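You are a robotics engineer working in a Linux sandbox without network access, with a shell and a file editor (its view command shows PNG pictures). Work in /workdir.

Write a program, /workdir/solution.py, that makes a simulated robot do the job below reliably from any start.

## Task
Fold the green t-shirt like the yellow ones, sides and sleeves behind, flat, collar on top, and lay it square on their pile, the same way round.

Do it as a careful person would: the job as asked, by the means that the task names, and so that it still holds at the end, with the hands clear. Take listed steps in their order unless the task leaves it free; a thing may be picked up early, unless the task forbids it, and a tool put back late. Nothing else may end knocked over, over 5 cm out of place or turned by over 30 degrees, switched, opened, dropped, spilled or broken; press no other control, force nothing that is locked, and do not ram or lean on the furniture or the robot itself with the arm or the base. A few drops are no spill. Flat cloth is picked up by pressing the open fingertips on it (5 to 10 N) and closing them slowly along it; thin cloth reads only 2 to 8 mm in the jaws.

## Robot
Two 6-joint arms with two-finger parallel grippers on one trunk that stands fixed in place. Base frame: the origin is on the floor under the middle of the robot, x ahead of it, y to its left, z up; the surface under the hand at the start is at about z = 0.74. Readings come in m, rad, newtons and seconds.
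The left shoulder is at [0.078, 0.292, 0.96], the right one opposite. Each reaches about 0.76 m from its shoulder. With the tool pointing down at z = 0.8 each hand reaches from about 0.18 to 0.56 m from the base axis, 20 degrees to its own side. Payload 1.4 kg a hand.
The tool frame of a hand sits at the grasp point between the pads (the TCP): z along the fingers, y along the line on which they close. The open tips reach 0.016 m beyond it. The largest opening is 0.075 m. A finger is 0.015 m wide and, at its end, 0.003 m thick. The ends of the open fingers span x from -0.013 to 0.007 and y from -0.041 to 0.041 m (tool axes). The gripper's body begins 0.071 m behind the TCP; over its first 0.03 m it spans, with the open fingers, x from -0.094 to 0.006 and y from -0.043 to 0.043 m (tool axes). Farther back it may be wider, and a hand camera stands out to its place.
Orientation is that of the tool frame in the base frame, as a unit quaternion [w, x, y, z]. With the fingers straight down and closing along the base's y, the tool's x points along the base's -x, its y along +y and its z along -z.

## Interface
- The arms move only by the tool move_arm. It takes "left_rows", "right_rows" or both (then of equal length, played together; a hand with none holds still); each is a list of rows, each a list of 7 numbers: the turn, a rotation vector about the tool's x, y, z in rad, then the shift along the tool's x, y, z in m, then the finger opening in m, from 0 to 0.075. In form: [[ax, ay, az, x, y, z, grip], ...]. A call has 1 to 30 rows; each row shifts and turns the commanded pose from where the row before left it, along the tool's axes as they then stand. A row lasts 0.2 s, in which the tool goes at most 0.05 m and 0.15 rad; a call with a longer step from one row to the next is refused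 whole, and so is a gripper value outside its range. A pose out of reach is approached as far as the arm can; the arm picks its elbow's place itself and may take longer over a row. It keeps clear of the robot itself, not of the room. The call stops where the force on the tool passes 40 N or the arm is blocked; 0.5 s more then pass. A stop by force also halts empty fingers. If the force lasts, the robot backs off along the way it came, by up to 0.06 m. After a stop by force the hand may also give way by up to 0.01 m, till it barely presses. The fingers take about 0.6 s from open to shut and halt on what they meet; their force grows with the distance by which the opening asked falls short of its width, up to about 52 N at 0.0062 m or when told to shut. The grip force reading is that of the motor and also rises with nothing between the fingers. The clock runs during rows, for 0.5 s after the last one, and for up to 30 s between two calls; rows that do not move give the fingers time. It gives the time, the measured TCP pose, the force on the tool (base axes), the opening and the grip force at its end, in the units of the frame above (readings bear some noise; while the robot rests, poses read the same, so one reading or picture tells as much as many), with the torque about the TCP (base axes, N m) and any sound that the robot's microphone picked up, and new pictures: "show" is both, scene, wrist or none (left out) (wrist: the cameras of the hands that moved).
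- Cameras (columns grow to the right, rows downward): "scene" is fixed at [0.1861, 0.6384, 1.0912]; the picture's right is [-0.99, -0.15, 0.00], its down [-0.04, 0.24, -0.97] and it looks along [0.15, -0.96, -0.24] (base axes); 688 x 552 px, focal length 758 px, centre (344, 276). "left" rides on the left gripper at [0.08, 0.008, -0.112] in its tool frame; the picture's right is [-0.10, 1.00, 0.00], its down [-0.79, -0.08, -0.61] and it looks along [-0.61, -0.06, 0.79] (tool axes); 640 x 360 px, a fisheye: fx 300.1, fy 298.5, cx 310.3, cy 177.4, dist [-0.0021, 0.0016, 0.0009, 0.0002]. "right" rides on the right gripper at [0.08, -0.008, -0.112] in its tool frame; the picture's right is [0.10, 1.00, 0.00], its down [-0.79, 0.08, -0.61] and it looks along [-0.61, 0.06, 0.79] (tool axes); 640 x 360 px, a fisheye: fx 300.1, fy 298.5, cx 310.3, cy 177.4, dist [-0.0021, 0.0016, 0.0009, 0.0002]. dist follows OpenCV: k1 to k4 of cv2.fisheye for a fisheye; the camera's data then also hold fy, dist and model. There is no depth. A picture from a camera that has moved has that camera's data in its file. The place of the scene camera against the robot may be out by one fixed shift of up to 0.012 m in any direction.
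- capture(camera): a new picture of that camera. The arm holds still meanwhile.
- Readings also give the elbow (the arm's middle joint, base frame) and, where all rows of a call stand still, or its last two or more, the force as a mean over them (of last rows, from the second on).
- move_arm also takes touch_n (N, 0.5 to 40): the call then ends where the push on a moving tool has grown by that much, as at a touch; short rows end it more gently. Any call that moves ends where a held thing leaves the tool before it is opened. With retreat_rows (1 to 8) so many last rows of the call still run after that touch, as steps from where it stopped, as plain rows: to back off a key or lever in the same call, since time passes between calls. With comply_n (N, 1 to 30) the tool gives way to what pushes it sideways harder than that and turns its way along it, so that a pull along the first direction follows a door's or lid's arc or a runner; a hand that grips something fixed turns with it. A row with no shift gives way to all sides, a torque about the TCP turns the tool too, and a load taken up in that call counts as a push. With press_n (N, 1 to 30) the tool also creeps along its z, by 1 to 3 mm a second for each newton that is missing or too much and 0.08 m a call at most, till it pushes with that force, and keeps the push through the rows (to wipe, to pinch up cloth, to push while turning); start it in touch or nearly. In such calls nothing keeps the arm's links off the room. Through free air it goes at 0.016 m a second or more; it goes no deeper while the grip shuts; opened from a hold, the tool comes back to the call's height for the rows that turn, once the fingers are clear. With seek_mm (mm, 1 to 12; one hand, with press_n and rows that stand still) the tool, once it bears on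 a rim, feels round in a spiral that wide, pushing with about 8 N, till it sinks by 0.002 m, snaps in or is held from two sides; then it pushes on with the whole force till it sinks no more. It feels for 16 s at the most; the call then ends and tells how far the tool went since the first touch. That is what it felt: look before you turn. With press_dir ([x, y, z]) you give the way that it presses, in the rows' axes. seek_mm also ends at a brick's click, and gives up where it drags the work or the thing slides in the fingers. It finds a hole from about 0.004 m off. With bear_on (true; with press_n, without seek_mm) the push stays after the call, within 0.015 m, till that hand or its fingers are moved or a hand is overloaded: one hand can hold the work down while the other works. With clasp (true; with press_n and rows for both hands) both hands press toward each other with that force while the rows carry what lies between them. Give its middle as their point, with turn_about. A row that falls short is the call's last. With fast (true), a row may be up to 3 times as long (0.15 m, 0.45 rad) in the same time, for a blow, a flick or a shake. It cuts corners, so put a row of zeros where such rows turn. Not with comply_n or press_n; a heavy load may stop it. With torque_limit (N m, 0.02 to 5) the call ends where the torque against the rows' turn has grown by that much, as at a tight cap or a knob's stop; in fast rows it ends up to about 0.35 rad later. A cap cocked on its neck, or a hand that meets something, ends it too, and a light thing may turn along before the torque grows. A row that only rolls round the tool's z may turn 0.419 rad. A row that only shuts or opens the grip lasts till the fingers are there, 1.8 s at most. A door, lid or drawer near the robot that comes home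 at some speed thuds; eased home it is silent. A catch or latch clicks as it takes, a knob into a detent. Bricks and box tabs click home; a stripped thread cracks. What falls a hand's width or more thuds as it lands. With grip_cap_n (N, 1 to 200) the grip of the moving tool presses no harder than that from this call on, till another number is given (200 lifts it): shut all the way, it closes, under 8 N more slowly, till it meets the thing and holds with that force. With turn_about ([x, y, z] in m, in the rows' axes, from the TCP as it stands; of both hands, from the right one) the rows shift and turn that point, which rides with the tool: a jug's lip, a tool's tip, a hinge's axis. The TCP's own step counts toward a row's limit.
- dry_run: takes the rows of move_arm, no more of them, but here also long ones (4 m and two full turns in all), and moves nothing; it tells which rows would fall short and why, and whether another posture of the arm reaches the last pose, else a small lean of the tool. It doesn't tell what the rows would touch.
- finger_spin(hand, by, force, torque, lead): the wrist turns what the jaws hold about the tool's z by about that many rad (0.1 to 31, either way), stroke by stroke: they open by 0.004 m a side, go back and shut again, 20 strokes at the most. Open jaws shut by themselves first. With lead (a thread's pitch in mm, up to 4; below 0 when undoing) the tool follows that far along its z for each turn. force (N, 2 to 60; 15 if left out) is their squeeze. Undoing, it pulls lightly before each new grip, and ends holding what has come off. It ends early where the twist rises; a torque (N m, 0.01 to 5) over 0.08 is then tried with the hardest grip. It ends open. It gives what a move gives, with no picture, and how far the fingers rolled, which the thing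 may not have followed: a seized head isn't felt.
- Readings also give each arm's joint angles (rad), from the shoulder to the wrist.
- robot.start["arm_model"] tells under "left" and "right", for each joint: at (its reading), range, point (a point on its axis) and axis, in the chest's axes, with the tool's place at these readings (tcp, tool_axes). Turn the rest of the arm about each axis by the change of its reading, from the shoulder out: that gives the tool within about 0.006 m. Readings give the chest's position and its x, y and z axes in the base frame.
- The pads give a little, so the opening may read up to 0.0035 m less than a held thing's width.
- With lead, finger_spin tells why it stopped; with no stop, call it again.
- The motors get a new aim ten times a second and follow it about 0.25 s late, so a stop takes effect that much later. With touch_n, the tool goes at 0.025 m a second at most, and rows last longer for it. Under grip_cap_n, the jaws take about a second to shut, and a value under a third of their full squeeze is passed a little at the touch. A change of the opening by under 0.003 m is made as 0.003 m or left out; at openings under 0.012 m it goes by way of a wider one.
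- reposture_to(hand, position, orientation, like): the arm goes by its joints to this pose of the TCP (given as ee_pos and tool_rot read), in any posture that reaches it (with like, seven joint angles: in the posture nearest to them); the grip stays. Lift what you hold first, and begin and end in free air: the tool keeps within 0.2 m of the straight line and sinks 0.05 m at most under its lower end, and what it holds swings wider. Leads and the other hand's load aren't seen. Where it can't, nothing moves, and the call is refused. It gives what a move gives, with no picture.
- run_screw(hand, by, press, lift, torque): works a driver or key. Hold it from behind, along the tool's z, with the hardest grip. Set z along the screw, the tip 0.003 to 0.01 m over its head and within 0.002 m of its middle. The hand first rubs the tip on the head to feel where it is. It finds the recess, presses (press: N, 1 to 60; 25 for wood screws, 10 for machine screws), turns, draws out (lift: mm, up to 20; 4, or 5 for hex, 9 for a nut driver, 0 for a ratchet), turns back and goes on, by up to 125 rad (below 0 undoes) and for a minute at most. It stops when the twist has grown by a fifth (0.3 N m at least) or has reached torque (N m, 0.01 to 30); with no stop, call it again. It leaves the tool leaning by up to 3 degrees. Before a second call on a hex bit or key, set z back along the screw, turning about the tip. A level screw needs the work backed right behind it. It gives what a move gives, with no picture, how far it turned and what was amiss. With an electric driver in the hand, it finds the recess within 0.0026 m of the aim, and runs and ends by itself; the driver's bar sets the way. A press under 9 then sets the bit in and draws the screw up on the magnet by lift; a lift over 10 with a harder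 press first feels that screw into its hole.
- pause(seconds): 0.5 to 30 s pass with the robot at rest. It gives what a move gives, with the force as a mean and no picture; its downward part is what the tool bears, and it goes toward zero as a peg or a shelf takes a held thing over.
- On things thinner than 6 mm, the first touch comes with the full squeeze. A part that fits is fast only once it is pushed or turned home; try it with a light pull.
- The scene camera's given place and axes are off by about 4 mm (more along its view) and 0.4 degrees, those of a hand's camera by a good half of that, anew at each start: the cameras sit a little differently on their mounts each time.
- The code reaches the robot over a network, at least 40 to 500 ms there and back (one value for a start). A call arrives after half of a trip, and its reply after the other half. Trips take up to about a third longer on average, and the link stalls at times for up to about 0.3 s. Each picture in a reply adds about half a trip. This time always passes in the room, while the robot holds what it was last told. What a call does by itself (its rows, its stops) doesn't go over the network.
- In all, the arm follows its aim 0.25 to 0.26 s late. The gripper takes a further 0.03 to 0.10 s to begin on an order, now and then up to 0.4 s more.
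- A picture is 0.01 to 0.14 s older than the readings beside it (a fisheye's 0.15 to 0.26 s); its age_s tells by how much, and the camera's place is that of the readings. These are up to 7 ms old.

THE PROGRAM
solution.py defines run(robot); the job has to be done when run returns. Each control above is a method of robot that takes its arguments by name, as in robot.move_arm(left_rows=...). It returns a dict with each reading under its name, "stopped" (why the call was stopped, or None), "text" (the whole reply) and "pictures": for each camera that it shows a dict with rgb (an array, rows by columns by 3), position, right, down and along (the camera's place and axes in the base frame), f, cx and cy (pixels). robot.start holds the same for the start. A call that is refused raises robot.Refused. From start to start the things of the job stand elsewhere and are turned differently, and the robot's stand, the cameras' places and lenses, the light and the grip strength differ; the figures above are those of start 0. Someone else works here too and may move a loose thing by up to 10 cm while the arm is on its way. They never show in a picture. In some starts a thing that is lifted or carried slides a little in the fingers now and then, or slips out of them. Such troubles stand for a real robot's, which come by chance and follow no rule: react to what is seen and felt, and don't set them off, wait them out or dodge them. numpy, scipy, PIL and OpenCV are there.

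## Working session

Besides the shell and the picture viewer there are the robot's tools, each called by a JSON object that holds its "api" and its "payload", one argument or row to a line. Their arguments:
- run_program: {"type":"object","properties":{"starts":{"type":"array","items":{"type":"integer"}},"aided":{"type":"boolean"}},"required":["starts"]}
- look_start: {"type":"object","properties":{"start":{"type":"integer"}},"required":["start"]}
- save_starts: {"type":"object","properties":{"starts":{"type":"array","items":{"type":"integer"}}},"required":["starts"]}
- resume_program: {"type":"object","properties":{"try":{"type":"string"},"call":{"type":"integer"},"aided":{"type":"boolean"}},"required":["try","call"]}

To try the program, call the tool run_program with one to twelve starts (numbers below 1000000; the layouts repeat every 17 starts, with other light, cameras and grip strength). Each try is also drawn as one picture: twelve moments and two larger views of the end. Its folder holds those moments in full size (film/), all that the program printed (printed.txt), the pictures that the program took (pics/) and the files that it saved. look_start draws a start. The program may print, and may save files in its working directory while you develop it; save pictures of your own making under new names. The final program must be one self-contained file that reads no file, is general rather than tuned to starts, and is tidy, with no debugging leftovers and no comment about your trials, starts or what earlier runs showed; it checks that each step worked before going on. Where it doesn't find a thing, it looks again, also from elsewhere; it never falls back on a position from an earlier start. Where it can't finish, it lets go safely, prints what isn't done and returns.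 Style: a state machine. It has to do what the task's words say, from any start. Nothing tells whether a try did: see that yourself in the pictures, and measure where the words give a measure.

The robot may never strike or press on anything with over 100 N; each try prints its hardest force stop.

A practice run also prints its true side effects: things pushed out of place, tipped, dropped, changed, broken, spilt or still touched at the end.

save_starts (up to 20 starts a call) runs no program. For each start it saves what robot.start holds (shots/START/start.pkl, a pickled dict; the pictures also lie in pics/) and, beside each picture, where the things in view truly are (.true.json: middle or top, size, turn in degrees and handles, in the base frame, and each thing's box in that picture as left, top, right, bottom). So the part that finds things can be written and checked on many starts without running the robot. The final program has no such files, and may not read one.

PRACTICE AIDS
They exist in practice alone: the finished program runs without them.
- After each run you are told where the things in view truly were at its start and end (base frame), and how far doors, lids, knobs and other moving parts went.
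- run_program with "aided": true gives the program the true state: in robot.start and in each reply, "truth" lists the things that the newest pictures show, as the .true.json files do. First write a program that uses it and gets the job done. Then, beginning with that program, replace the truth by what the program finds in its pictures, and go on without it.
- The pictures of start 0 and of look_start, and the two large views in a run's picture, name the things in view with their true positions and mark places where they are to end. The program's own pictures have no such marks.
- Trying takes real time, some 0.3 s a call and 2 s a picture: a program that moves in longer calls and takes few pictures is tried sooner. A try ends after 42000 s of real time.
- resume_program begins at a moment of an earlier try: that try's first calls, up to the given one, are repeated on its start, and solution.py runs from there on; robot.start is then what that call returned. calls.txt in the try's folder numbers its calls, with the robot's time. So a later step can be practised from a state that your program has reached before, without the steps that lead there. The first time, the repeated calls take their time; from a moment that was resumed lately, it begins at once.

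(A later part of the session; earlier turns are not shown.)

```bash
cd /workdir && cat src/a_motion.py
```

```text
"""Fold the green t-shirt and lay it on the pile of yellow ones."""
import cv2
import numpy as np
from scipy.optimize import least_squares
from scipy.spatial.transform import Rotation

HANDS = ("left", "right")
SIDE = {"left": 1, "right": -1}
OTHER = {"left": "right", "right": "left"}
TABLE = 0.740
UP = np.array([0.0, 0.0, 1.0])


class Failed(Exception):
    """A step did not work."""


# ------------------------------------------------------------------ poses
# A pose is (x, y, z, heading, tilt, lean): the place of the fingertips and three angles in degrees.
# At zero angles the fingers point down and close along y. The heading turns them about the vertical,
# the tilt points them along the line on which they close, and the lean points them across that line.

DOWN = np.diag([-1.0, 1.0, -1.0])
TIP = np.array([-0.003, 0.0, 0.016])


def turn(vector):
    return Rotation.from_rotvec(vector).as_matrix()


def turn_vector(matrix):
    return Rotation.from_matrix(matrix).as_rotvec()


def to_frames(poses):
    """TCP places and tool axes of poses."""
    poses = np.atleast_2d(poses)
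    axes = Rotation.from_euler("ZXY", poses[:, 3:6] * [1, 1, -1], degrees=True).as_matrix() @ DOWN
    return poses[:, :3] - axes @ TIP, axes


def to_pose(place, axes):
    angles = Rotation.from_matrix(axes @ DOWN).as_euler("ZXY", degrees=True) * [1, 1, -1]
    return np.r_[place + axes @ TIP, angles]


def blend(knots, count):
    """count evenly spread samples of the polyline through knots."""
    knots = np.asarray(knots, float)
    at = np.linspace(0, len(knots) - 1, count)
    return np.maximum(0, 1 - abs(at[:, None] - np.arange(len(knots)))) @ knots


def raised(pose, by):
    return np.asarray(pose, float) + [0, 0, by, 0, 0, 0]


# ------------------------------------------------------------------ arms

# Balls that cover the hand (x, y, z, radius in the tool frame): fingers, body, wrist, camera.
HAND_BALLS = np.array([
    [-.010, 0, -.020, .022], [-.020, 0, -.055, .036], [-.055, 0, -.060, .034], [-.082, 0, -.068, .028],
    [-.044, 0, -.088, .040], [-.044, 0, -.125, .036], [-.044, 0, -.166, .040],
    [.020, 0, -.112, .008], [.050, 0, -.112, .008], [.085, 0, -.118, .018]])
RADII = np.r_[HAND_BALLS[:, 3], 0.042, [0.034] * 7, [0.04] * 5]
BEAM = np.array([0.14, 0.85])     # front and top of the beam that carries the arms


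class Arm:
    """Kinematics of one arm, the error of its readings, and what it was last told."""

    USED = [0, 1, 3, 4, 5, 6]

    def __init__(self, model, chest):
        self.zero = np.array(model["at"])[self.USED]
        self.limits = np.array(model["range"])[self.USED]
        self.points = np.array(model["point"])[self.USED] + chest
        axes = np.array(model["axis"])[self.USED]
        self.axes = axes / np.linalg.norm(axes, axis=1, keepdims=True)
        self.tcp = np.array(model["tcp"]) + chest
        self.tool = Rotation.from_matrix(np.array(model["tool_axes"]).T).as_matrix()
        (place,), (tool,), (joints,) = self.forward(np.array([[0, 0, 0, 0, np.pi / 2, 0]]))
        self.side = -np.sign(self.axes[0, 2])
        self.foot = joints[0, :2]
        self.shoulder = np.array([joints[1, 0] - joints[0, 0], joints[1, 2]])
        forearm = joints[3] - joints[2]
        self.lengths = np.linalg.norm(joints[2] - joints[1]), np.linalg.norm(forearm), joints[4, 2] - joints[3, 2]
        self.kink = np.arctan2(forearm[0], forearm[2])
        self.wrist_to_tcp = tool.T @ (place - joints[3] - self.lengths[2] * UP)
        self.error = np.zeros(6)      # offsets of the three wrist joints, then a shift of the TCP
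        self.place = self.frame = self.grip = None

    def forward(self, q):
        """TCP places, tool axes and joint places at the joint angles q (one set in each row)."""
        frame, shift, joints = np.tile(np.eye(3), (len(q), 1, 1)), np.zeros((len(q), 3)), []
        for i in range(6):
            joints.append(frame @ self.points[i] + shift)
            frame = frame @ turn(np.outer(q[:, i] - self.zero[i], self.axes[i]))
            shift = joints[-1] - frame @ self.points[i]
        return frame @ self.tcp + shift, frame @ self.tool, np.stack(joints, 1)

    def inverse(self, place, frame):
        """Joint angles, their margins to the limits (negative: out of reach), and the balls' middles."""
        upper, fore, last = self.lengths
        wrist = place - frame @ self.wrist_to_tcp
        flat = wrist[:, :2] - self.foot
        radius = np.linalg.norm(flat, axis=1)
        out = np.c_[flat / radius[:, None], 0 * radius]
        across = np.cross(UP, out)

        def ray(pitch):
            return np.sin(pitch)[:, None] * out + np.cos(pitch)[:, None] * UP

        fingers = frame[:, :, 2]
        pitch = np.arctan2((fingers * out).sum(1), fingers[:, 2]) % (2 * np.pi)
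        span = np.c_[radius - last * np.sin(pitch), wrist[:, 2] - last * np.cos(pitch)] - self.shoulder
        stretch = ((span ** 2).sum(1) - upper ** 2 - fore ** 2) / (2 * upper * fore)
        bend = np.arccos(np.clip(stretch, -1, 1))
        lift = np.arctan2(*span.T) - np.arctan2(fore * np.sin(bend), upper + fore * np.cos(bend))
        motor = ray(pitch - np.pi / 2)
        roll = np.einsum("ni,nij->nj", motor, frame)
        q = np.c_[-self.side * np.arctan2(flat[:, 1], flat[:, 0]), lift, bend - self.kink,
                  pitch - lift - bend + self.kink,
                  np.pi / 2 + self.side * np.arcsin(np.clip((fingers * across).sum(1), -1, 1)),
                  np.arctan2(-self.side * roll[:, 1], -roll[:, 0])]
        margins = np.c_[np.minimum(q - self.limits[:, 0], self.limits[:, 1] - q), 1.0 - stretch]
        shoulder = np.r_[self.foot, self.shoulder[1]] + self.shoulder[0] * out
        elbow = shoulder + upper * ray(lift)
        balls = np.concatenate([
            place[:, None] + HAND_BALLS[:, :3] @ frame.transpose(0, 2, 1),
            (wrist + 0.055 * motor)[:, None],
            np.linspace(elbow + 0.06 * ray(lift + q[:, 2] - np.pi / 2), wrist - last * ray(pitch), 7, axis=1),
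            np.linspace(shoulder, elbow, 5, axis=1)], axis=1)
        return q, margins, balls

    def wrist_axes(self, q, frame):
        """Axes of the three wrist joints, as rows."""
        azimuth, pitch = -self.side * q[:, 0], q[:, 1:4].sum(1)
        c, s = np.cos(azimuth), np.sin(azimuth)
        return np.stack([np.c_[-s, c, 0 * c], np.c_[-np.cos(pitch) * c, -np.cos(pitch) * s, np.sin(pitch)],
                         frame[:, :, 2]], 1)

    def as_read(self, poses):
        """What the readings show when the hand truly is at these poses."""
        place, frame = to_frames(poses)
        axes = self.wrist_axes(self.inverse(place, frame)[0], frame)
        return place - self.error[3:], turn(-self.error[:3] @ axes) @ frame

    def as_true(self, place, frame, error=None):
        """Where the hand truly is when the readings show this place and frame."""
        error = self.error if error is None else error
        axes = self.wrist_axes(self.inverse(place[None], frame[None])[0], frame[None])[0]
        return place + error[3:], turn(error[:3] @ axes) @ frame


class Body:
    """Plans and plays the motions of both arms."""

    def __init__(self, robot):
        self.robot = robot
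        self.reply = robot.start
        chest = np.array(robot.start["chest position"])
        self.arms = {hand: Arm(robot.start["arm_model"][hand], chest) for hand in HANDS}
        self.pile = None
        for hand, arm in self.arms.items():
            arm.place, arm.frame = self.reading(hand)
            arm.grip = 0.075

    def reading(self, hand):
        w, x, y, z = self.reply[hand + "_tool_rot"]
        return np.array(self.reply[hand + "_ee_pos"], float), Rotation.from_quat([x, y, z, w]).as_matrix()

    def pose(self, hand):
        return to_pose(*self.arms[hand].as_true(*self.reading(hand)))

    def holds(self, hand):
        return self.reply[hand + "_gripper_width"] > 0.0007

    # Planning

    def shortfalls(self, frames):
        """By how much (m) motions lack reach, or room from the robot itself, the table and the pile."""
        balls, lacks = {}, []
        for hand, arm in self.arms.items():
            _, margins, balls[hand] = arm.inverse(*frames.get(hand, (arm.place[None], arm.frame[None])))
            if hand not in frames:
                continue
            near, radii = balls[hand][:, :11], RADII[:11]
            beyond = near[..., ::2] - BEAM
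            beam = np.linalg.norm(np.maximum(beyond, 0), axis=-1) + np.minimum(beyond.max(-1), 0)
            lacks += [0.15 * (0.13 - margins), 0.034 + radii - beam, TABLE + 0.012 + radii[3:] - near[:, 3:, 2]]
            if self.pile is not None:
                lacks.append(0.012 + radii[2:] - self.pile.distance(near[:, 2:]))
        apart = np.linalg.norm(balls["left"][:, :, None] - balls["right"][:, None], axis=-1)
        lacks.append((0.03 + RADII[:, None] + RADII - apart).max(2))
        return np.maximum(0, np.concatenate([lack.ravel() for lack in lacks]))

    def plan(self, wishes, leeway):
        """Bend the angles of the wished paths as little as makes them possible.

        leeway gives, for knots along a path, the degrees of heading, tilt and lean that are cheap to give.
        Returns the paths and their cost, which is infinite where they are still not possible."""
        hands = list(wishes)
        count = len(wishes[hands[0]])
        leeway = np.array(leeway, float)

        def paths(x):
            knots = x.reshape(len(hands), -1, 3) * leeway
            return {hand: wishes[hand] + np.c_[np.zeros((count, 3)), blend(knot, count)]
                    for hand, knot in zip(hands, knots)}

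        def lacks(x):
            return self.shortfalls({hand: self.arms[hand].as_read(path) for hand, path in paths(x).items()})

        def residuals(x):
            changes = np.diff(x.reshape(len(hands), -1, 3) * leeway, axis=1) / 20
            return np.r_[x, changes.ravel(), lacks(x) / 0.002]

        fit = least_squares(residuals, np.zeros(len(hands) * leeway.size), max_nfev=25, ftol=1e-2)
        return paths(fit.x), 2 * fit.cost if lacks(fit.x).max() < 0.008 else np.inf

    def best_plan(self, choices, leeway):
        """The cheapest plan among several wishes; a cheap one is taken at once."""
        best, least = None, np.inf
        for wishes in choices:
            paths, cost = self.plan(wishes, leeway)
            if cost < least:
                best, least = paths, cost
            if least < 5:
                break
        if best is None:
            raise Failed("the arms cannot make the move")
        return best

    # Moving

    def call(self, rows, **options):
        """Play rows. Returns whether they all ran."""
        self.reply = self.robot.move_arm(**{hand + "_rows": rows[hand] for hand in rows}, **options)
        whole = not self.reply["stopped"] and not any("out of reach" in key for key in self.reply)
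        for hand in rows:
            arm, (place, frame) = self.arms[hand], self.reading(hand)
            if not whole:
                arm.place, arm.frame = place, frame
            elif "press_n" in options:
                arm.place = arm.place + frame[:, 2] * ((place - arm.place) @ frame[:, 2] + 0.004)
        return whole

    def play(self, frames, grip=None, step=0.03, **options):
        """Move through frames, given as the readings would show them, in rows no longer than step."""
        most_turn = 0.28 if options.get("fast") else 0.13
        ways, effort = {}, 0
        for hand, (places, axes) in frames.items():
            arm = self.arms[hand]
            places, axes = np.vstack([arm.place, places]), np.concatenate([arm.frame[None], axes])
            turns = turn_vector(axes[:-1].transpose(0, 2, 1) @ axes[1:])
            ways[hand] = places, axes, turns
            effort = np.maximum(effort, np.maximum(np.linalg.norm(np.diff(places, axis=0), axis=1) / step,
                                                   np.linalg.norm(turns, axis=1) / most_turn))
        total = np.r_[0, np.cumsum(effort + 1e-6)]
        at = np.interp(np.linspace(0, total[-1], int(total[-1]) + 2)[1:], total, np.arange(len(total)))
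        for part in np.array_split(at, (len(at) + 29) // 30):
            rows = {hand: [] for hand in ways}
            for hand, (places, axes, turns) in ways.items():
                arm = self.arms[hand]
                arm.grip = arm.grip if grip is None else grip
                for t in part:
                    i = min(int(t), len(turns) - 1)
                    place, frame = places[i] + (t - i) * (places[i + 1] - places[i]), axes[i] @ turn((t - i) * turns[i])
                    rows[hand].append(np.r_[turn_vector(arm.frame.T @ frame), (place - arm.place) @ arm.frame,
                                            arm.grip].tolist())
                    arm.place, arm.frame = place, frame
            if not self.call(rows, **options):
                return False
        return True

    def follow(self, paths, **options):
        return self.play({hand: self.arms[hand].as_read(path) for hand, path in paths.items()}, **options)

    def travel(self, goals, grip=None):
        """Go through free air to the goal poses, on ways that keep clear of everything."""
        hands, count = list(goals), 19
        ends, floors = [], []
        for hand in hands:
            arm = self.arms[hand]
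            ends.append([arm.inverse(arm.place[None], arm.frame[None])[0][0], arm.inverse(*arm.as_read(goals[hand]))[0][0]])
            first, last = arm.place + arm.frame @ TIP, goals[hand][:3]
            ramp = np.linspace(0, 0.8, count) * np.linalg.norm((last - first)[:2])
            floors.append(np.minimum(np.minimum(first[2] + ramp, last[2] + ramp[::-1]) - 0.008, TABLE + 0.085))
        straight = np.array([blend(pair, 4) for pair in ends])

        def frames(x):
            knots = straight + np.pad(x.reshape(len(hands), 2, 6), [(0, 0), (1, 1), (0, 0)])
            return {hand: self.arms[hand].forward(blend(knot, count))[:2] for hand, knot in zip(hands, knots)}

        def lacks(x):
            way = frames(x)
            low = [floor - (places + axes @ TIP)[:, 2] for floor, (places, axes) in zip(floors, way.values())]
            return np.r_[self.shortfalls(way), np.maximum(0, np.ravel(low))]

        x = np.zeros(12 * len(hands))
        if lacks(x).max() > 0.004:
            x = least_squares(lambda x: np.r_[x / 0.2, lacks(x) / 0.002], x, max_nfev=20, ftol=1e-2, x_scale=0.2).x
        if lacks(x).max() > 0.025 or not self.play(frames(x), grip, step=0.06, fast=True):
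            return False
        for hand in hands:
            arm, (place, frame) = self.arms[hand], self.reading(hand)
            arm.place = (arm.place + place) / 2
            arm.frame = arm.frame @ turn(turn_vector(arm.frame.T @ frame) / 2)
        return True

    def still(self, hands, grips, **options):
        """Rows that only work the fingers."""
        for hand in hands:
            self.arms[hand].grip = grips[-1]
        return self.call({hand: [[0.0] * 6 + [float(grip)] for grip in grips] for hand in hands}, **options)
```

```bash
cd /workdir && cat src/b_camera.py dev/harness.py dev/e6.py
```

```text
# ------------------------------------------------------------------ pictures

# Half the outline of the spread shirt: (along the shirt from its hem, across from its middle).
HALF_SHIRT = np.array([[0, .1505], [.2305, .150], [.217, .188], [.298, .2365], [.306, .2305], [.3485, .1523],
                       [.3854, .064], [.396, .05], [.3845, .027]])
SHIRT = np.vstack([HALF_SHIRT * [1, -1], [[.382, 0]], HALF_SHIRT[::-1]])
CLOTH = TABLE + 0.002


class Spot:
    """A place and heading (degrees) on the table, with axes u ahead and v to the left."""

    def __init__(self, x, y, heading):
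        self.origin, self.heading = np.array([x, y], float), float(heading)
        self.axes = turn([0, 0, np.radians(heading)])[:2, :2]

    def world(self, points):
        return self.origin + np.asarray(points) @ self.axes.T

    def local(self, points):
        return (np.asarray(points)[..., :2] - self.origin) @ self.axes

    def moved(self, u, v, heading=0):
        return Spot(*self.world([u, v]), self.heading + heading)

    def pose(self, u, v, height, heading=0, tilt=0, lean=0):
        return np.r_[self.world([u, v]), TABLE + height, self.heading + heading, tilt, lean]


class Pile(Spot):
    """The pile of folded shirts, with u toward the collar."""

    length, width, height = 0.199, 0.18, 0.041

    def distance(self, points):
        beyond = np.concatenate([abs(self.local(points)) - [self.length / 2, self.width / 2],
                                 points[..., 2:] - TABLE - self.height], -1)
        return np.linalg.norm(np.maximum(beyond, 0), axis=-1) + np.minimum(beyond.max(-1), 0)


def outside(points, polygon):
    """Signed distances of points from an anticlockwise polygon."""
    sides = np.roll(polygon, -1, 0) - polygon
    offsets = points[:, None] - polygon
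    offsets = offsets - np.clip((offsets * sides).sum(-1) / (sides ** 2).sum(-1), 0, 1)[..., None] * sides
    nearest = (offsets ** 2).sum(-1).argmin(1)
    offsets, sides = offsets[np.arange(len(points)), nearest], sides[nearest]
    return np.linalg.norm(offsets, axis=1) * np.sign(offsets[:, 0] * sides[:, 1] - offsets[:, 1] * sides[:, 0])


def blobs(score, low, high):
    """The patches where score is over low and on average over high."""
    mask = cv2.morphologyEx((score > low).astype(np.uint8), cv2.MORPH_OPEN, np.ones((3, 3), np.uint8))
    _, labels = cv2.connectedComponents(mask)
    sizes = np.bincount(labels.ravel())
    return ((sizes > 150) & (np.bincount(labels.ravel(), score.ravel()) > high * sizes))[labels] & (labels > 0)


def rim(mask, image, contrast):
    """Pixels on the rim of mask, where it is at least contrast times as bright outside as inside."""
    contours, _ = cv2.findContours(mask.astype(np.uint8), cv2.RETR_EXTERNAL, cv2.CHAIN_APPROX_NONE)
    pixels = np.vstack([np.zeros((0, 2), int)] + [contour[::3, 0] for contour in contours])
    pixels = pixels[((pixels > 5) & (pixels < np.array(mask.shape[::-1]) - 6)).all(1)]
    if not len(pixels):
        return pixels.astype(float)
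    slope = np.stack(np.gradient(cv2.GaussianBlur(mask.astype(np.float32), (0, 0), 2))[::-1], -1)
    outward = -slope[pixels[:, 1], pixels[:, 0]]
    outward /= np.linalg.norm(outward, axis=1, keepdims=True) + 1e-9
    steps = np.arange(-4, 4.01, 0.25)
    line = (pixels[:, None] + outward[:, None] * steps[:, None]).astype(np.float32)
    profile = cv2.remap(image, line[..., 0], line[..., 1], cv2.INTER_LINEAR)
    darker = (profile < (profile[:, :1] + profile[:, -1:]) / 2).sum(1)
    exact = pixels + outward * (steps[0] + 0.25 * darker - 0.125)[:, None]
    return exact[profile[:, -1] > contrast * profile[:, 0] + 5]


class View:
    """A picture of a hand's camera."""

    def __init__(self, body, hand, picture):
        self.hand, self.arm, self.picture = hand, body.arms[hand], picture
        self.place, self.frame = body.reading(hand)
        axes = Rotation.from_matrix(np.array([picture["right"], picture["down"], picture["along"]]).T).as_matrix()
        self.mount = (picture["position"] - self.place) @ self.frame, self.frame.T @ axes
        self.focus = np.array([picture["f"], picture.get("fy", picture["f"])])
        self.centre = np.array([picture["cx"], picture["cy"]])
        red, green, blue = cv2.split(cv2.GaussianBlur(picture["rgb"].astype(np.float32), (0, 0), 0.9))
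        self.green = blobs(np.minimum(green - red, green - blue) / (green + 8), 0.11, 0.15)
        self.green_rim = self.rays(rim(self.green, red, 1.7))

    def bend(self, angle):
        return np.polyval([*self.picture["dist"][::-1], 1], angle ** 2)

    def rays(self, pixels):
        flat = (pixels - self.centre) / self.focus
        radius = np.linalg.norm(flat, axis=1) + 1e-9
        angle = radius / self.bend(radius / self.bend(radius))
        return np.c_[flat * (np.sin(angle) / radius)[:, None], np.cos(angle)]

    def camera(self, error=None):
        place, frame = self.arm.as_true(self.place, self.frame, error)
        return place + frame @ self.mount[0], frame @ self.mount[1]

    def ground(self, rays, z, error=None):
        """Where rays meet the level z."""
        place, axes = self.camera(error)
        rays = rays @ axes.T
        return place + rays * ((z - place[2]) / np.minimum(rays[:, 2], -0.02))[:, None]

    def pixels(self, points):
        place, axes = self.camera()
        seen = (points - place) @ axes
        radius = np.linalg.norm(seen[..., :2], axis=-1) + 1e-9
        angle = np.arctan2(radius, seen[..., 2])
        return self.centre + self.focus * seen[..., :2] * (angle * self.bend(angle) / radius)[..., None]

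# ---------------------------------------------------------------- development harness
import os as _os, pickle as _pickle, time as _time
np.set_printoptions(precision=3, suppress=True, linewidth=200)
_out = None
TAG = ['']
def say(*a):
    global _out
    if _out is None: _out = open('say.txt', 'w')
    print(*a, file=_out, flush=True)
def tag(t): TAG[0] = t
def start_no(): return int(_os.getcwd().split('start')[-1].split('_')[0])
def truth(r, name):
    t = r.get('truth')
    if isinstance(t, dict): t = t.get('things')
    return [x for x in (t or []) if name in x['name']]
class Spy:
    def __init__(s, robot):
        s.r = robot; s.start = robot.start; s.Refused = robot.Refused; s.log = []; s.t0 = _time.time(); s.body = None; s.last = robot.start
        s.keep(robot.start, 'start')
    def keep(s, r, t=None):
        d = {k: v for k, v in r.items() if k != 'text'}; d['tag'] = t or TAG[0]; d.setdefault('pictures', None)
        if s.body: d['error'] = {h: a.error.copy() for h, a in s.body.arms.items()}
        s.log.append(d)
    def move_arm(s, **kw):
        r = s.r.move_arm(**kw); s.last = r; s.keep(r)
        n = len(kw.get('left_rows') or kw['right_rows'])
        msg = f"{len(s.log)-1} {TAG[0]} n={n} t={r['time']:.1f} rt={_time.time()-s.t0:.0f}"
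        if s.body:
            old = s.body.reply; s.body.reply = r
            for h in HANDS:
                if kw.get(h + '_rows'):
                    p = s.body.pose(h); dp = (s.body.reading(h)[0] - s.body.arms[h].place) * 1000
                    msg += f" | {h[0]} {(p*[1000,1000,1000,1,1,1]).round().astype(int).tolist()} d{dp.round().astype(int).tolist()} F{np.round(r[h+'_wrist_force']).astype(int).tolist()} w={r[h+'_gripper_width']*1000:.1f}/{r[h+'_grasp_force']:.0f}".replace(', ', ',')
            s.body.reply = old
        say(msg)
        short = [k[:20] + ': ' + str(r[k]) for k in r if 'out of reach' in k]
        if r['stopped'] or short: say('  STOP', TAG[0], r['stopped'], short)
        return r
    def capture(s, camera):
        r = s.r.capture(camera=camera); d = dict(s.last); d.update(r); s.keep(d); return r
    def __getattr__(s, k): return getattr(s.r, k)
    def save(s): _pickle.dump(s.log, open('log.pkl', 'wb'))

def shirt_truth(t):
    c=np.array(t['own_corners']+[t['neck']])[:,:2]
    M=np.array([[0,-.1507],[0,.1507],[.306,.2303],[.306,-.2303],[.385,0]])
    a=M-M.mean(0); b=c-c.mean(0); ang=np.arctan2((a[:,0]*b[:,1]-a[:,1]*b[:,0]).sum(),(a*b).sum())
    return Spot(*c.mean(0),np.degrees(ang)).moved(*-M.mean(0))
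def aided_cal(b,views,S):
    for h in HANDS:
        V=[v for v in views if v.hand==h]
        def res(x): return np.concatenate([outside(S.local(v.ground(v.green_rim,CLOTH,x)),SHIRT)/0.004 for v in V]+[x/np.r_[[0.05]*3,[0.005]*3]])
        x=least_squares(res,np.zeros(6),loss='soft_l1',x_scale=np.r_[[0.05]*3,[0.005]*3]).x; b.arms[h].error=x
        say('cal',h,np.degrees(x[:3]),x[3:]*1000,[round(float(np.median(abs(outside(S.local(v.ground(v.green_rim,CLOTH,x)),SHIRT)))*1000),1) for v in V if len(v.green_rim)])
def mirror(p,h): s=SIDE[h]; return np.array(p,float)*[1,s,1,s,s,1]
LOOK={h:mirror([.43,.15,.97,-78,10,0],h) for h in HANDS}
def arc(a,c,height,n=13,e=1.4):
    t=np.linspace(0,1,n); s=0.5*t+0.25*(1-np.cos(np.pi*t)); P=a+np.outer(s,c-a); P[:,2]+=height*(1-abs(2*s-1)**e)**(1/e); return P
def back(p,d): return np.r_[p[:3]-d*to_frames(p)[1][0,:,2],p[3:]]
PINCH=[[15,1.5,20],[25,20,25],[20,15,25]]
class X:
    def __init__(s,robot):
        s.r=robot; s.b=robot.body=Body(robot); s.pile=None; s.var=start_no()//17%12; s.see(robot.start)
    def see(s,r):
        t=truth(r,'green'); y=truth(r,'yellow')
        if t: s.t=t[0]
        y=[p for p in y if p['centre'][2]>0.76]
        if y: s.pile=s.b.pile=Pile(*y[0]['centre'][:2],y[0]['yaw']+90)
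    def snap(s,cams=HANDS):
        V=[]
        for c in cams:
            r=s.r.capture(camera=c); s.see(r)
            if c!='scene': V.append(View(s.b,c,r['pictures'][c]))
        return V
    def go(s,goals,grip=None):
        for _ in range(3):
            if s.b.travel(goals,grip): return
            say('  TRAVEL failed',TAG[0])
    def look(s,t,goals=LOOK):
        tag(t); P=s.b.plan({h:g[None] for h,g in goals.items()},[[20,10,10]])[0]; s.go({h:p[0] for h,p in P.items()},0.075); return s.snap(('left','right','scene'))
    def pts(s,S,key='own_corners'): 
        P=np.array(s.t[key]+[s.t['neck']]); return np.c_[S.local(P),P[:,2]-TABLE]
    def res(s,S,key='own_corners'): say('RES',TAG[0],s.t['top_z'],s.t['lies_open'],str((s.pts(S,key)*1000).round().astype(int).tolist()).replace(' ',''))
    def press(s,t,P,grip,force=7,high=0.022):
        b=s.b; tag(t+' over'); s.go({h:back(p[0],high+0.012) for h,p in P.items()},grip)
        tag(t+' near'); b.follow({h:back(p[0],high-0.008) for h,p in P.items()},step=0.012)
        tag(t+' press'); b.still(P,[grip]*6,press_n=force,show='wrist')
    def shut(s,t,P):
        b=s.b; g=b.arms[list(P)[0]].grip; tag(t+' shut'); m=s.var%3
        if m==0: b.still(P,[0.0],show='wrist')
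        else:
            G=[g*.6,0,0,0,0,0] if m==1 else [0,0,0,0,0,0]
            b.call({h:[[0,0,0,0.0002*(-1)**i,0,0,float(x)] for i,x in enumerate(G)] for h in P},show='wrist')
            for h in P: b.arms[h].grip=0.0
    def away(s,t,P,d,grip,step=0.02,n=3):
        b=s.b; tag(t+' open'); b.still(P,[grip]); tag(t+' off')
        W={h:blend([p[-1],p[-1]+np.r_[d[h] if isinstance(d,dict) else d,0,0,0],p[-1]+np.r_[d[h] if isinstance(d,dict) else d,0,0,0]+[0,0,.03,0,0,0]],n) for h,p in P.items()}
        b.follow(b.plan(W,[[.1,.1,.1],[15,15,15]])[0],step=step)
    def survey(s):
        b=s.b; V=[View(b,h,s.r.start['pictures'][h]) for h in HANDS]; S=shirt_truth(s.t)
        V+=s.look('survey',{'left':np.array([.37,.06,.96,-10,0,0]),'right':np.array([.42,-.40,.96,10,0,0])}); V+=s.look('look'); aided_cal(b,V,S); return S
    def slide(s,S):
        b=s.b; G=Spot(min(S.origin[0],.24),np.clip(S.origin[1],0,.03),np.clip(S.heading,-3,3))
        if S.origin[0]<.265 and -.025<S.origin[1]<.05 and abs(S.heading)<7.5: return S
        P=b.best_plan([{h:blend([S.pose(.05,.115*SIDE[h],0,-45*SIDE[h]),G.pose(.05,.115*SIDE[h],0,-45*SIDE[h])],7) for h in HANDS}],[[25,1,20]]*2)
        s.press('slide',P,0.045); tag('slide'); dz={h:b.pose(h)[2]-TABLE-0.004 for h in HANDS}
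        b.follow({h:raised(P[h],dz[h]) for h in P},step=0.012,press_n=7,show='wrist'); tag('slide up')
        b.follow({h:back(P[h][-1],.04) for h in P}); s.look('slid'); s.res(G); return shirt_truth(s.t)
    def side(s,S,h):
        b=s.b; k=SIDE[h]; g=OTHER[h]; C=s.pts(S); hem=C[0 if k<0 else 1]+[.022,-k*.004,0]; cuff=C[3 if k<0 else 2]+[-.021,-k*.006,0]
        P=b.best_plan([{h:arc(S.pose(cuff[0],cuff[1],0,30*k,0,5),S.pose(cuff[0]+.005,cuff[1]-k*.240,.018,-20*k,-20*k,10),.10),
                        g:arc(S.pose(hem[0],hem[1],0,160*f*k),S.pose(hem[0],hem[1]-k*.092,.014,160*f*k,-30*k*(1-2*f)),.035)} for f in (0,1)],PINCH)
        s.press(h,P,0.026); s.shut(h,P); tag(h+' fold'); b.follow({x:p[1:] for x,p in P.items()},step=0.025,show='wrist')
        s.away(h,P,np.r_[S.axes@[0,-k*.03],.018],0.02); s.look(h+' done'); s.res(S)
    def half(s,S):
        b=s.b; C=s.pts(S); nk=C[4]; vc=(C[0,1]+C[1,1])/4+nk[1]/2; u0=nk[0]-.385; hv=.058
        W={}
        for h in HANDS:
            k=SIDE[h]; way=[(.004,0,0),(.02,.06,0),(.08,.13,0),(.19,.165,0),(.29,.115,5),(.365,.032,10)]
            W[h]=blend([S.pose(u0+u,vc+(nk[1]-vc)*u/.36+k*hv,z,-90*k,t*k,27) for u,z,t in way],16)
        P=b.best_plan([W],PINCH); s.press('half',P,0.032,high=0.03); s.shut('half',P); tag('half fold'); b.follow({x:p[1:] for x,p in P.items()},step=0.028,show='both')
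        s.away('half',P,{h:np.r_[S.axes@[.025,.01*SIDE[h]],.02] for h in HANDS},0.024); s.look('half done'); s.res(S); s.res(S,'corners')
    def pack(s,heading):
        """frame at the middle of the pack, half length, half width"""
        V=s.snap(); P=np.vstack([v.ground(v.green_rim,TABLE+0.008) for v in V]); best=None
        for a in np.arange(-30,30.1,1):
            T=Spot(0,0,heading+a); L=T.local(P); lo,hi=np.percentile(L,[4,96],axis=0); c=np.minimum(abs(L-lo),abs(L-hi)).min(1).mean()
            if best is None or c<best[0]: best=c,T.moved(*(lo+hi)/2),(hi-lo)/2
        say('PACK',TAG[0],best[1].origin,round(best[1].heading,1),best[2]*2,round(best[0],4)); return best[1],*best[2]
    def staged(s,t,P,cuts,step=0.02):
        for i,(a,c) in enumerate(zip(cuts,cuts[1:])):
            tag(f'{t}{i}'); s.b.follow({h:p[a+1:c+1] for h,p in P.items()},step=step,show='both'); s.snap(('left',))
    def watch(s,pose):
        tag('watch'); s.go({'right':np.array([.36,-.25,.93,40,0,5]),'left':np.array(pose)})
    def x5(s,K,hl,hw,grip,inside,tilt):
        b=s.b; Q=s.pile; L=2*hl-inside; H=Q.height; s.watch([.45,.24,.86,-90,0,28])
        way=[K.pose(-hl+inside,0,0,90,0,12),K.pose(-hl+.015,0,.08,90,-tilt*.7,12),K.pose(-hl+.06,0,.17,90,-tilt*.6,12),K.pose(-hl+.07,-.03,L+.04,80,-10,12)]
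        e=Q.pose(.13,0,H+L+.0,-90,15,12); way+=[(way[-1]+e)/2,e,Q.pose(.11,0,H+L-.035,-90,18,12),Q.pose(.02,0,H+L-.07,-90,25,12),Q.pose(-.045,0,H+.07,-90,30,12),Q.pose(-.098+inside,0,H+.018,-90,35,12)]
        P=b.best_plan([{'right':blend(way,28)}],[[8,1.5,20],[20,20,20],[15,20,20],[3,15,20]])
        s.press('pack',P,grip,high=0.036); s.shut('pack',P); s.staged('carry',P,[0,3,9,15,21,27])
        s.away('pack',P,np.r_[Q.axes@[-.025,0],.022],0.035)
    def twist(s,K,G,t='twist',heading=0):
        b=s.b; P=b.best_plan([{'right':blend([K.pose(0,0,0,heading,0,10),G.pose(0,0,0,heading,0,10)],9)}],[[30,1,20]])
        s.press(t,P,0.075,high=0.04); tag(t); dz=b.pose('right')[2]-TABLE-0.004
        b.follow({h:raised(P[h],dz) for h in P},step=0.014,press_n=7,show='both'); s.snap(('left',)); tag(t+' up'); b.follow({h:back(P[h][-1],.05) for h in P})
        say('GOAL',G.origin,G.heading); s.look(t+' done'); s.res(G,'corners'); return s.pack(G.heading)
    def x4(s,K,hl,hw,grip,inside,mode):
        b=s.b; Q=s.pile; W=2*hw-inside; H=Q.height; s.watch([.45,.24,.86,-90,0,28]); u=0.0
        if mode=='hang':
            way=[K.pose(u,hw-inside,0,0,0,15),K.pose(u,hw-.03,.09,0,-5,15),K.pose(u,0,W+.04,0,0,15),Q.pose(u,.13,H+W,0,0,15),Q.pose(u,.10,H+W-.035,0,5,15),Q.pose(u,.02,H+W-.07,0,10,15),Q.pose(u,-.04,H+.065,0,15,15),Q.pose(u,-.09+inside,H+.018,0,20,15)]
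        else:
            z={'high':.15,'low':.10}[mode]
            way=[K.pose(u,hw-inside,0,0,0,15),K.pose(u,hw-.04,z*.6,0,-5,15),K.pose(u,-.03,z,0,0,15),K.pose(u,-.13,z,0,0,15),Q.pose(u,.08,z-.01,0,5,15),Q.pose(u,.02,(z+.09)/2,0,10,15),Q.pose(u,-.04,H+.05,0,15,15),Q.pose(u,-.09+inside,H+.018,0,20,15)]
        P=b.best_plan([{'right':blend(way,22)}],[[8,1.5,20],[10,20,20],[10,20,20],[3,15,20]])
        s.press('pack',P,grip,high=0.036); s.shut('pack',P); s.staged('carry',P,[0,3,6,9,15,21])
        s.away('pack',P,np.r_[Q.axes@[0,-.025],.022],0.035)
    def end(s):
        Q=s.pile; P=s.b.best_plan([{'right':np.array([Q.pose(.04,0,.23,0,0,0)]*2)}],[[20,10,10]])
        s.look('end',{'right':P['right'][0],'left':np.array([.42,.02,.88,-90,0,35])}); s.res(Q,'corners'); s.res(Q)
    def body(s):
        S=s.slide(s.survey()); s.side(S,'right'); s.side(S,'left'); s.half(S); K,hl,hw=s.pack(S.heading); v=s.var
        if v<5: s.x5(K,hl,hw,*[(.03,.003,30),(.038,.006,30),(.038,.006,0),(.046,.010,40),(.03,.003,0)][v])
        else:
            s.watch([.45,.24,.86,-90,0,28]); a=s.pile.heading*.5; G=Spot(*s.pile.origin,s.pile.heading*.75).moved(0,.30,-s.pile.heading*.25); G.origin[0]=np.clip(G.origin[0],.32,.45)
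            K,hl,hw=s.twist(K,G,heading=45); s.x4(K,hl,hw,*[(.038,.006,'hang'),(.05,.012,'hang'),(.038,.006,'high'),(.05,.012,'high'),(.038,.006,'low'),(.05,.012,'low'),(.032,.004,'high')][v-5])
        s.end()
def run(robot):
    spy=Spy(robot)
    try: X(spy).body()
    except Failed as e: say('FAILED',TAG[0],e)
    finally: spy.save()
```

{"api": "run_program", "payload": {
  "starts": [1020,1021,1022,1023,1025,1027,1028,1029,1030,1031,1034,1035],
  "aided": true
}}

```text
start 1020: the program ran to its end; ended at 100 s after 202 calls; force stops 0; side effects: none; picture: runs/009_start1020/film.png
truly, at the start (base frame, m): green t-shirt middle [0.392, 0.004, 0.742], its own corners (two of the hem, then the upper outer ends) [[0.2, -0.163, 0.742], [0.175, 0.137, 0.742], [0.474, 0.241, 0.743], [0.511, -0.218, 0.743]], the middle of its top edge [0.571, 0.018, 0.742], 100% lying open; folded yellow t-shirt middle [0.372, -0.377, 0.77], turned -84.0 degrees; folded yellow t-shirt middle [0.377, -0.369, 0.75], turned -87.0 degrees
truly, at the end (base frame, m): green t-shirt middle [0.392, 0.004, 0.742], its own corners (two of the hem, then the upper outer ends) [[0.2, -0.163, 0.742], [0.175, 0.137, 0.742], [0.474, 0.241, 0.743], [0.511, -0.218, 0.743]], the middle of its top edge [0.571, 0.018, 0.742], 100% lying open; folded yellow t-shirt middle [0.377, -0.369, 0.75], turned -87.0 degrees; folded yellow t-shirt middle [0.372, -0.377, 0.77], turned -84.0 degrees

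start 1021: the program ran to its end; ended at 58 s after 202 calls; force stops 0; side effects: none; picture: runs/009_start1021/film.png
truly, at the start (base frame, m): green t-shirt middle [0.43, 0.004, 0.742], its own corners (two of the hem, then the upper outer ends) [[0.265, -0.19, 0.742], [0.196, 0.103, 0.742], [0.475, 0.251, 0.743], [0.581, -0.197, 0.743]], the middle of its top edge [0.605, 0.046, 0.742], 100% lying open; folded yellow t-shirt middle [0.322, -0.475, 0.77], turned -83.0 degrees; folded yellow t-shirt middle [0.327, -0.466, 0.75], turned -85.0 degrees
truly, at the end (base frame, m): green t-shirt middle [0.43, 0.004, 0.742], its own corners (two of the hem, then the upper outer ends) [[0.265, -0.19, 0.742], [0.196, 0.103, 0.742], [0.475, 0.251, 0.743], [0.581, -0.197, 0.743]], the middle of its top edge [0.605, 0.046, 0.742], 100% lying open

start 1022: the program ran to its end; ended at 82 s after 202 calls; force stops 0; side effects: none; picture: runs/009_start1022/film.png
truly, at the start (base frame, m): green t-shirt middle [0.443, 0.014, 0.742], its own corners (two of the hem, then the upper outer ends) [[0.256, -0.159, 0.742], [0.222, 0.14, 0.743], [0.518, 0.254, 0.743], [0.569, -0.204, 0.743]], the middle of its top edge [0.622, 0.034, 0.742], 100% lying open; folded yellow t-shirt middle [0.356, -0.458, 0.77], turned -82.0 degrees; folded yellow t-shirt middle [0.361, -0.449, 0.75], turned -85.0 degrees
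truly, at the end (base frame, m): green t-shirt middle [0.443, 0.014, 0.742], its own corners (two of the hem, then the upper outer ends) [[0.256, -0.159, 0.742], [0.222, 0.14, 0.743], [0.518, 0.254, 0.743], [0.569, -0.204, 0.743]], the middle of its top edge [0.622, 0.034, 0.742], 100% lying open

start 1023: the program ran to its end; ended at 91 s after 202 calls; force stops 0; side effects: none; picture: runs/009_start1023/film.png
truly, at the start (base frame, m): green t-shirt middle [0.45, 0.024, 0.742], its own corners (two of the hem, then the upper outer ends) [[0.278, -0.163, 0.742], [0.22, 0.132, 0.742], [0.505, 0.269, 0.743], [0.593, -0.183, 0.743]], the middle of its top edge [0.626, 0.059, 0.742], 100% lying open; folded yellow t-shirt middle [0.494, -0.439, 0.77], turned -79.0 degrees; folded yellow t-shirt middle [0.498, -0.43, 0.75], turned -82.0 degrees
truly, at the end (base frame, m): green t-shirt middle [0.45, 0.024, 0.742], its own corners (two of the hem, then the upper outer ends) [[0.278, -0.163, 0.742], [0.22, 0.132, 0.742], [0.505, 0.269, 0.743], [0.593, -0.183, 0.743]], the middle of its top edge [0.626, 0.059, 0.742], 100% lying open

start 1025: the program ran to its end; ended at 56 s after 202 calls; force stops 0; side effects: none; picture: runs/009_start1025/film.png
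truly, at the start (base frame, m): green t-shirt middle [0.466, -0.083, 0.742], its own corners (two of the hem, then the upper outer ends) [[0.275, -0.25, 0.742], [0.248, 0.05, 0.743], [0.546, 0.156, 0.743], [0.587, -0.303, 0.743]], the middle of its top edge [0.645, -0.067, 0.742], 100% lying open; folded yellow t-shirt middle [0.414, -0.454, 0.77], turned -63.0 degrees; folded yellow t-shirt middle [0.415, -0.445, 0.75], turned -66.0 degrees
truly, at the end (base frame, m): green t-shirt middle [0.466, -0.083, 0.742], its own corners (two of the hem, then the upper outer ends) [[0.275, -0.25, 0.742], [0.248, 0.05, 0.743], [0.546, 0.156, 0.743], [0.587, -0.303, 0.743]], the middle of its top edge [0.645, -0.067, 0.742], 100% lying open; folded yellow t-shirt middle [0.415, -0.445, 0.75], turned -66.0 degrees

start 1027: the program ran to its end; ended at 80 s after 202 calls; force stops 0; side effects: none; picture: runs/009_start1027/film.png
truly, at the start (base frame, m): green t-shirt middle [0.439, 0.062, 0.742], its own corners (two of the hem, then the upper outer ends) [[0.318, -0.161, 0.742], [0.19, 0.111, 0.742], [0.433, 0.313, 0.743], [0.629, -0.104, 0.743]], the middle of its top edge [0.602, 0.138, 0.742], 100% lying open; folded yellow t-shirt middle [0.379, -0.352, 0.77], turned -63.0 degrees; folded yellow t-shirt middle [0.381, -0.344, 0.75], turned -65.0 degrees
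truly, at the end (base frame, m): green t-shirt middle [0.439, 0.062, 0.742], its own corners (two of the hem, then the upper outer ends) [[0.318, -0.161, 0.742], [0.19, 0.111, 0.742], [0.433, 0.313, 0.743], [0.629, -0.104, 0.743]], the middle of its top edge [0.602, 0.138, 0.742], 100% lying open; folded yellow t-shirt middle [0.381, -0.344, 0.75], turned -65.0 degrees; folded yellow t-shirt middle [0.379, -0.352, 0.77], turned -63.0 degrees

start 1028: the program ran to its end; ended at 66 s after 202 calls; force stops 0; side effects: none; picture: runs/009_start1028/film.png
truly, at the start (base frame, m): green t-shirt middle [0.491, -0.088, 0.742], its own corners (two of the hem, then the upper outer ends) [[0.313, -0.271, 0.742], [0.264, 0.026, 0.743], [0.552, 0.156, 0.743], [0.628, -0.299, 0.743]], the middle of its top edge [0.668, -0.058, 0.742], 100% lying open; folded yellow t-shirt middle [0.373, -0.429, 0.77], turned -98.0 degrees; folded yellow t-shirt middle [0.377, -0.425, 0.75], turned -101.0 degrees
truly, at the end (base frame, m): green t-shirt middle [0.491, -0.088, 0.742], its own corners (two of the hem, then the upper outer ends) [[0.313, -0.271, 0.742], [0.264, 0.026, 0.743], [0.552, 0.156, 0.743], [0.628, -0.299, 0.743]], the middle of its top edge [0.668, -0.058, 0.742], 100% lying open; folded yellow t-shirt middle [0.377, -0.425, 0.75], turned -101.0 degrees; folded yellow t-shirt middle [0.373, -0.429, 0.77], turned -98.0 degrees

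start 1029: the program ran to its end; ended at 109 s after 202 calls; force stops 0; side effects: none; picture: runs/009_start1029/film.png
truly, at the start (base frame, m): green t-shirt middle [0.528, 0.131, 0.742], its own corners (two of the hem, then the upper outer ends) [[0.356, -0.057, 0.742], [0.297, 0.239, 0.742], [0.582, 0.377, 0.743], [0.672, -0.075, 0.743]], the middle of its top edge [0.704, 0.167, 0.742], 100% lying open; folded yellow t-shirt middle [0.39, -0.283, 0.77], turned -69.0 degrees; folded yellow t-shirt middle [0.392, -0.273, 0.75], turned -72.0 degrees
truly, at the end (base frame, m): green t-shirt middle [0.528, 0.131, 0.742], its own corners (two of the hem, then the upper outer ends) [[0.356, -0.057, 0.742], [0.297, 0.239, 0.742], [0.582, 0.377, 0.743], [0.672, -0.075, 0.743]], the middle of its top edge [0.704, 0.167, 0.742], 100% lying open; folded yellow t-shirt middle [0.392, -0.273, 0.75], turned -72.0 degrees; folded yellow t-shirt middle [0.39, -0.283, 0.77], turned -69.0 degrees

start 1030: the program ran to its end; ended at 49 s after 202 calls; force stops 0; side effects: none; picture: runs/009_start1030/film.png
truly, at the start (base frame, m): green t-shirt middle [0.559, 0.112, 0.742], its own corners (two of the hem, then the upper outer ends) [[0.447, -0.116, 0.742], [0.308, 0.152, 0.743], [0.543, 0.363, 0.743], [0.755, -0.046, 0.743]], the middle of its top edge [0.719, 0.195, 0.742], 100% lying open; folded yellow t-shirt middle [0.418, -0.289, 0.77], turned -110.0 degrees; folded yellow t-shirt middle [0.421, -0.287, 0.75], turned -113.0 degrees
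truly, at the end (base frame, m): green t-shirt middle [0.559, 0.112, 0.742], its own corners (two of the hem, then the upper outer ends) [[0.447, -0.116, 0.742], [0.308, 0.152, 0.743], [0.543, 0.363, 0.743], [0.755, -0.046, 0.743]], the middle of its top edge [0.719, 0.195, 0.742], 100% lying open; folded yellow t-shirt middle [0.418, -0.289, 0.77], turned -110.0 degrees; folded yellow t-shirt middle [0.421, -0.287, 0.75], turned -113.0 degrees

start 1031: the program ran to its end; ended at 66 s after 202 calls; force stops 0; side effects: none; picture: runs/009_start1031/film.png
truly, at the start (base frame, m): green t-shirt middle [0.474, -0.097, 0.742], its own corners (two of the hem, then the upper outer ends) [[0.296, -0.279, 0.742], [0.247, 0.018, 0.742], [0.536, 0.146, 0.743], [0.611, -0.308, 0.743]], the middle of its top edge [0.651, -0.068, 0.742], 100% lying open; folded yellow t-shirt middle [0.362, -0.458, 0.77], turned -125.0 degrees; folded yellow t-shirt middle [0.363, -0.454, 0.75], turned -128.0 degrees
truly, at the end (base frame, m): green t-shirt middle [0.474, -0.097, 0.742], its own corners (two of the hem, then the upper outer ends) [[0.296, -0.279, 0.742], [0.247, 0.018, 0.742], [0.536, 0.146, 0.743], [0.611, -0.308, 0.743]], the middle of its top edge [0.651, -0.068, 0.742], 100% lying open

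start 1034: the program ran to its end; ended at 67 s after 202 calls; force stops 0; side effects: none; picture: runs/009_start1034/film.png
truly, at the start (base frame, m): green t-shirt middle [0.423, 0.011, 0.742], its own corners (two of the hem, then the upper outer ends) [[0.19, -0.091, 0.742], [0.255, 0.203, 0.742], [0.571, 0.214, 0.743], [0.471, -0.236, 0.743]], the middle of its top edge [0.598, -0.028, 0.742], 100% lying open; folded yellow t-shirt middle [0.488, -0.454, 0.77], turned -114.0 degrees; folded yellow t-shirt middle [0.491, -0.452, 0.75], turned -116.0 degrees
truly, at the end (base frame, m): green t-shirt middle [0.423, 0.011, 0.742], its own corners (two of the hem, then the upper outer ends) [[0.19, -0.091, 0.742], [0.255, 0.203, 0.742], [0.571, 0.214, 0.743], [0.471, -0.236, 0.743]], the middle of its top edge [0.598, -0.028, 0.742], 100% lying open

start 1035: the program ran to its end; ended at 100 s after 202 calls; force stops 0; side effects: none; picture: runs/009_start1035/film.png
truly, at the start (base frame, m): green t-shirt middle [0.419, 0.014, 0.742], its own corners (two of the hem, then the upper outer ends) [[0.204, -0.122, 0.742], [0.225, 0.178, 0.743], [0.536, 0.236, 0.743], [0.504, -0.223, 0.743]], the middle of its top edge [0.598, 0.001, 0.742], 100% lying open; folded yellow t-shirt middle [0.39, -0.432, 0.77], turned -53.0 degrees; folded yellow t-shirt middle [0.39, -0.43, 0.75], turned -56.0 degrees
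truly, at the end (base frame, m): green t-shirt middle [0.419, 0.014, 0.742], its own corners (two of the hem, then the upper outer ends) [[0.204, -0.122, 0.742], [0.225, 0.178, 0.743], [0.536, 0.236, 0.743], [0.504, -0.223, 0.743]], the middle of its top edge [0.598, 0.001, 0.742], 100% lying open; folded yellow t-shirt middle [0.39, -0.432, 0.77], turned -53.0 degrees
```

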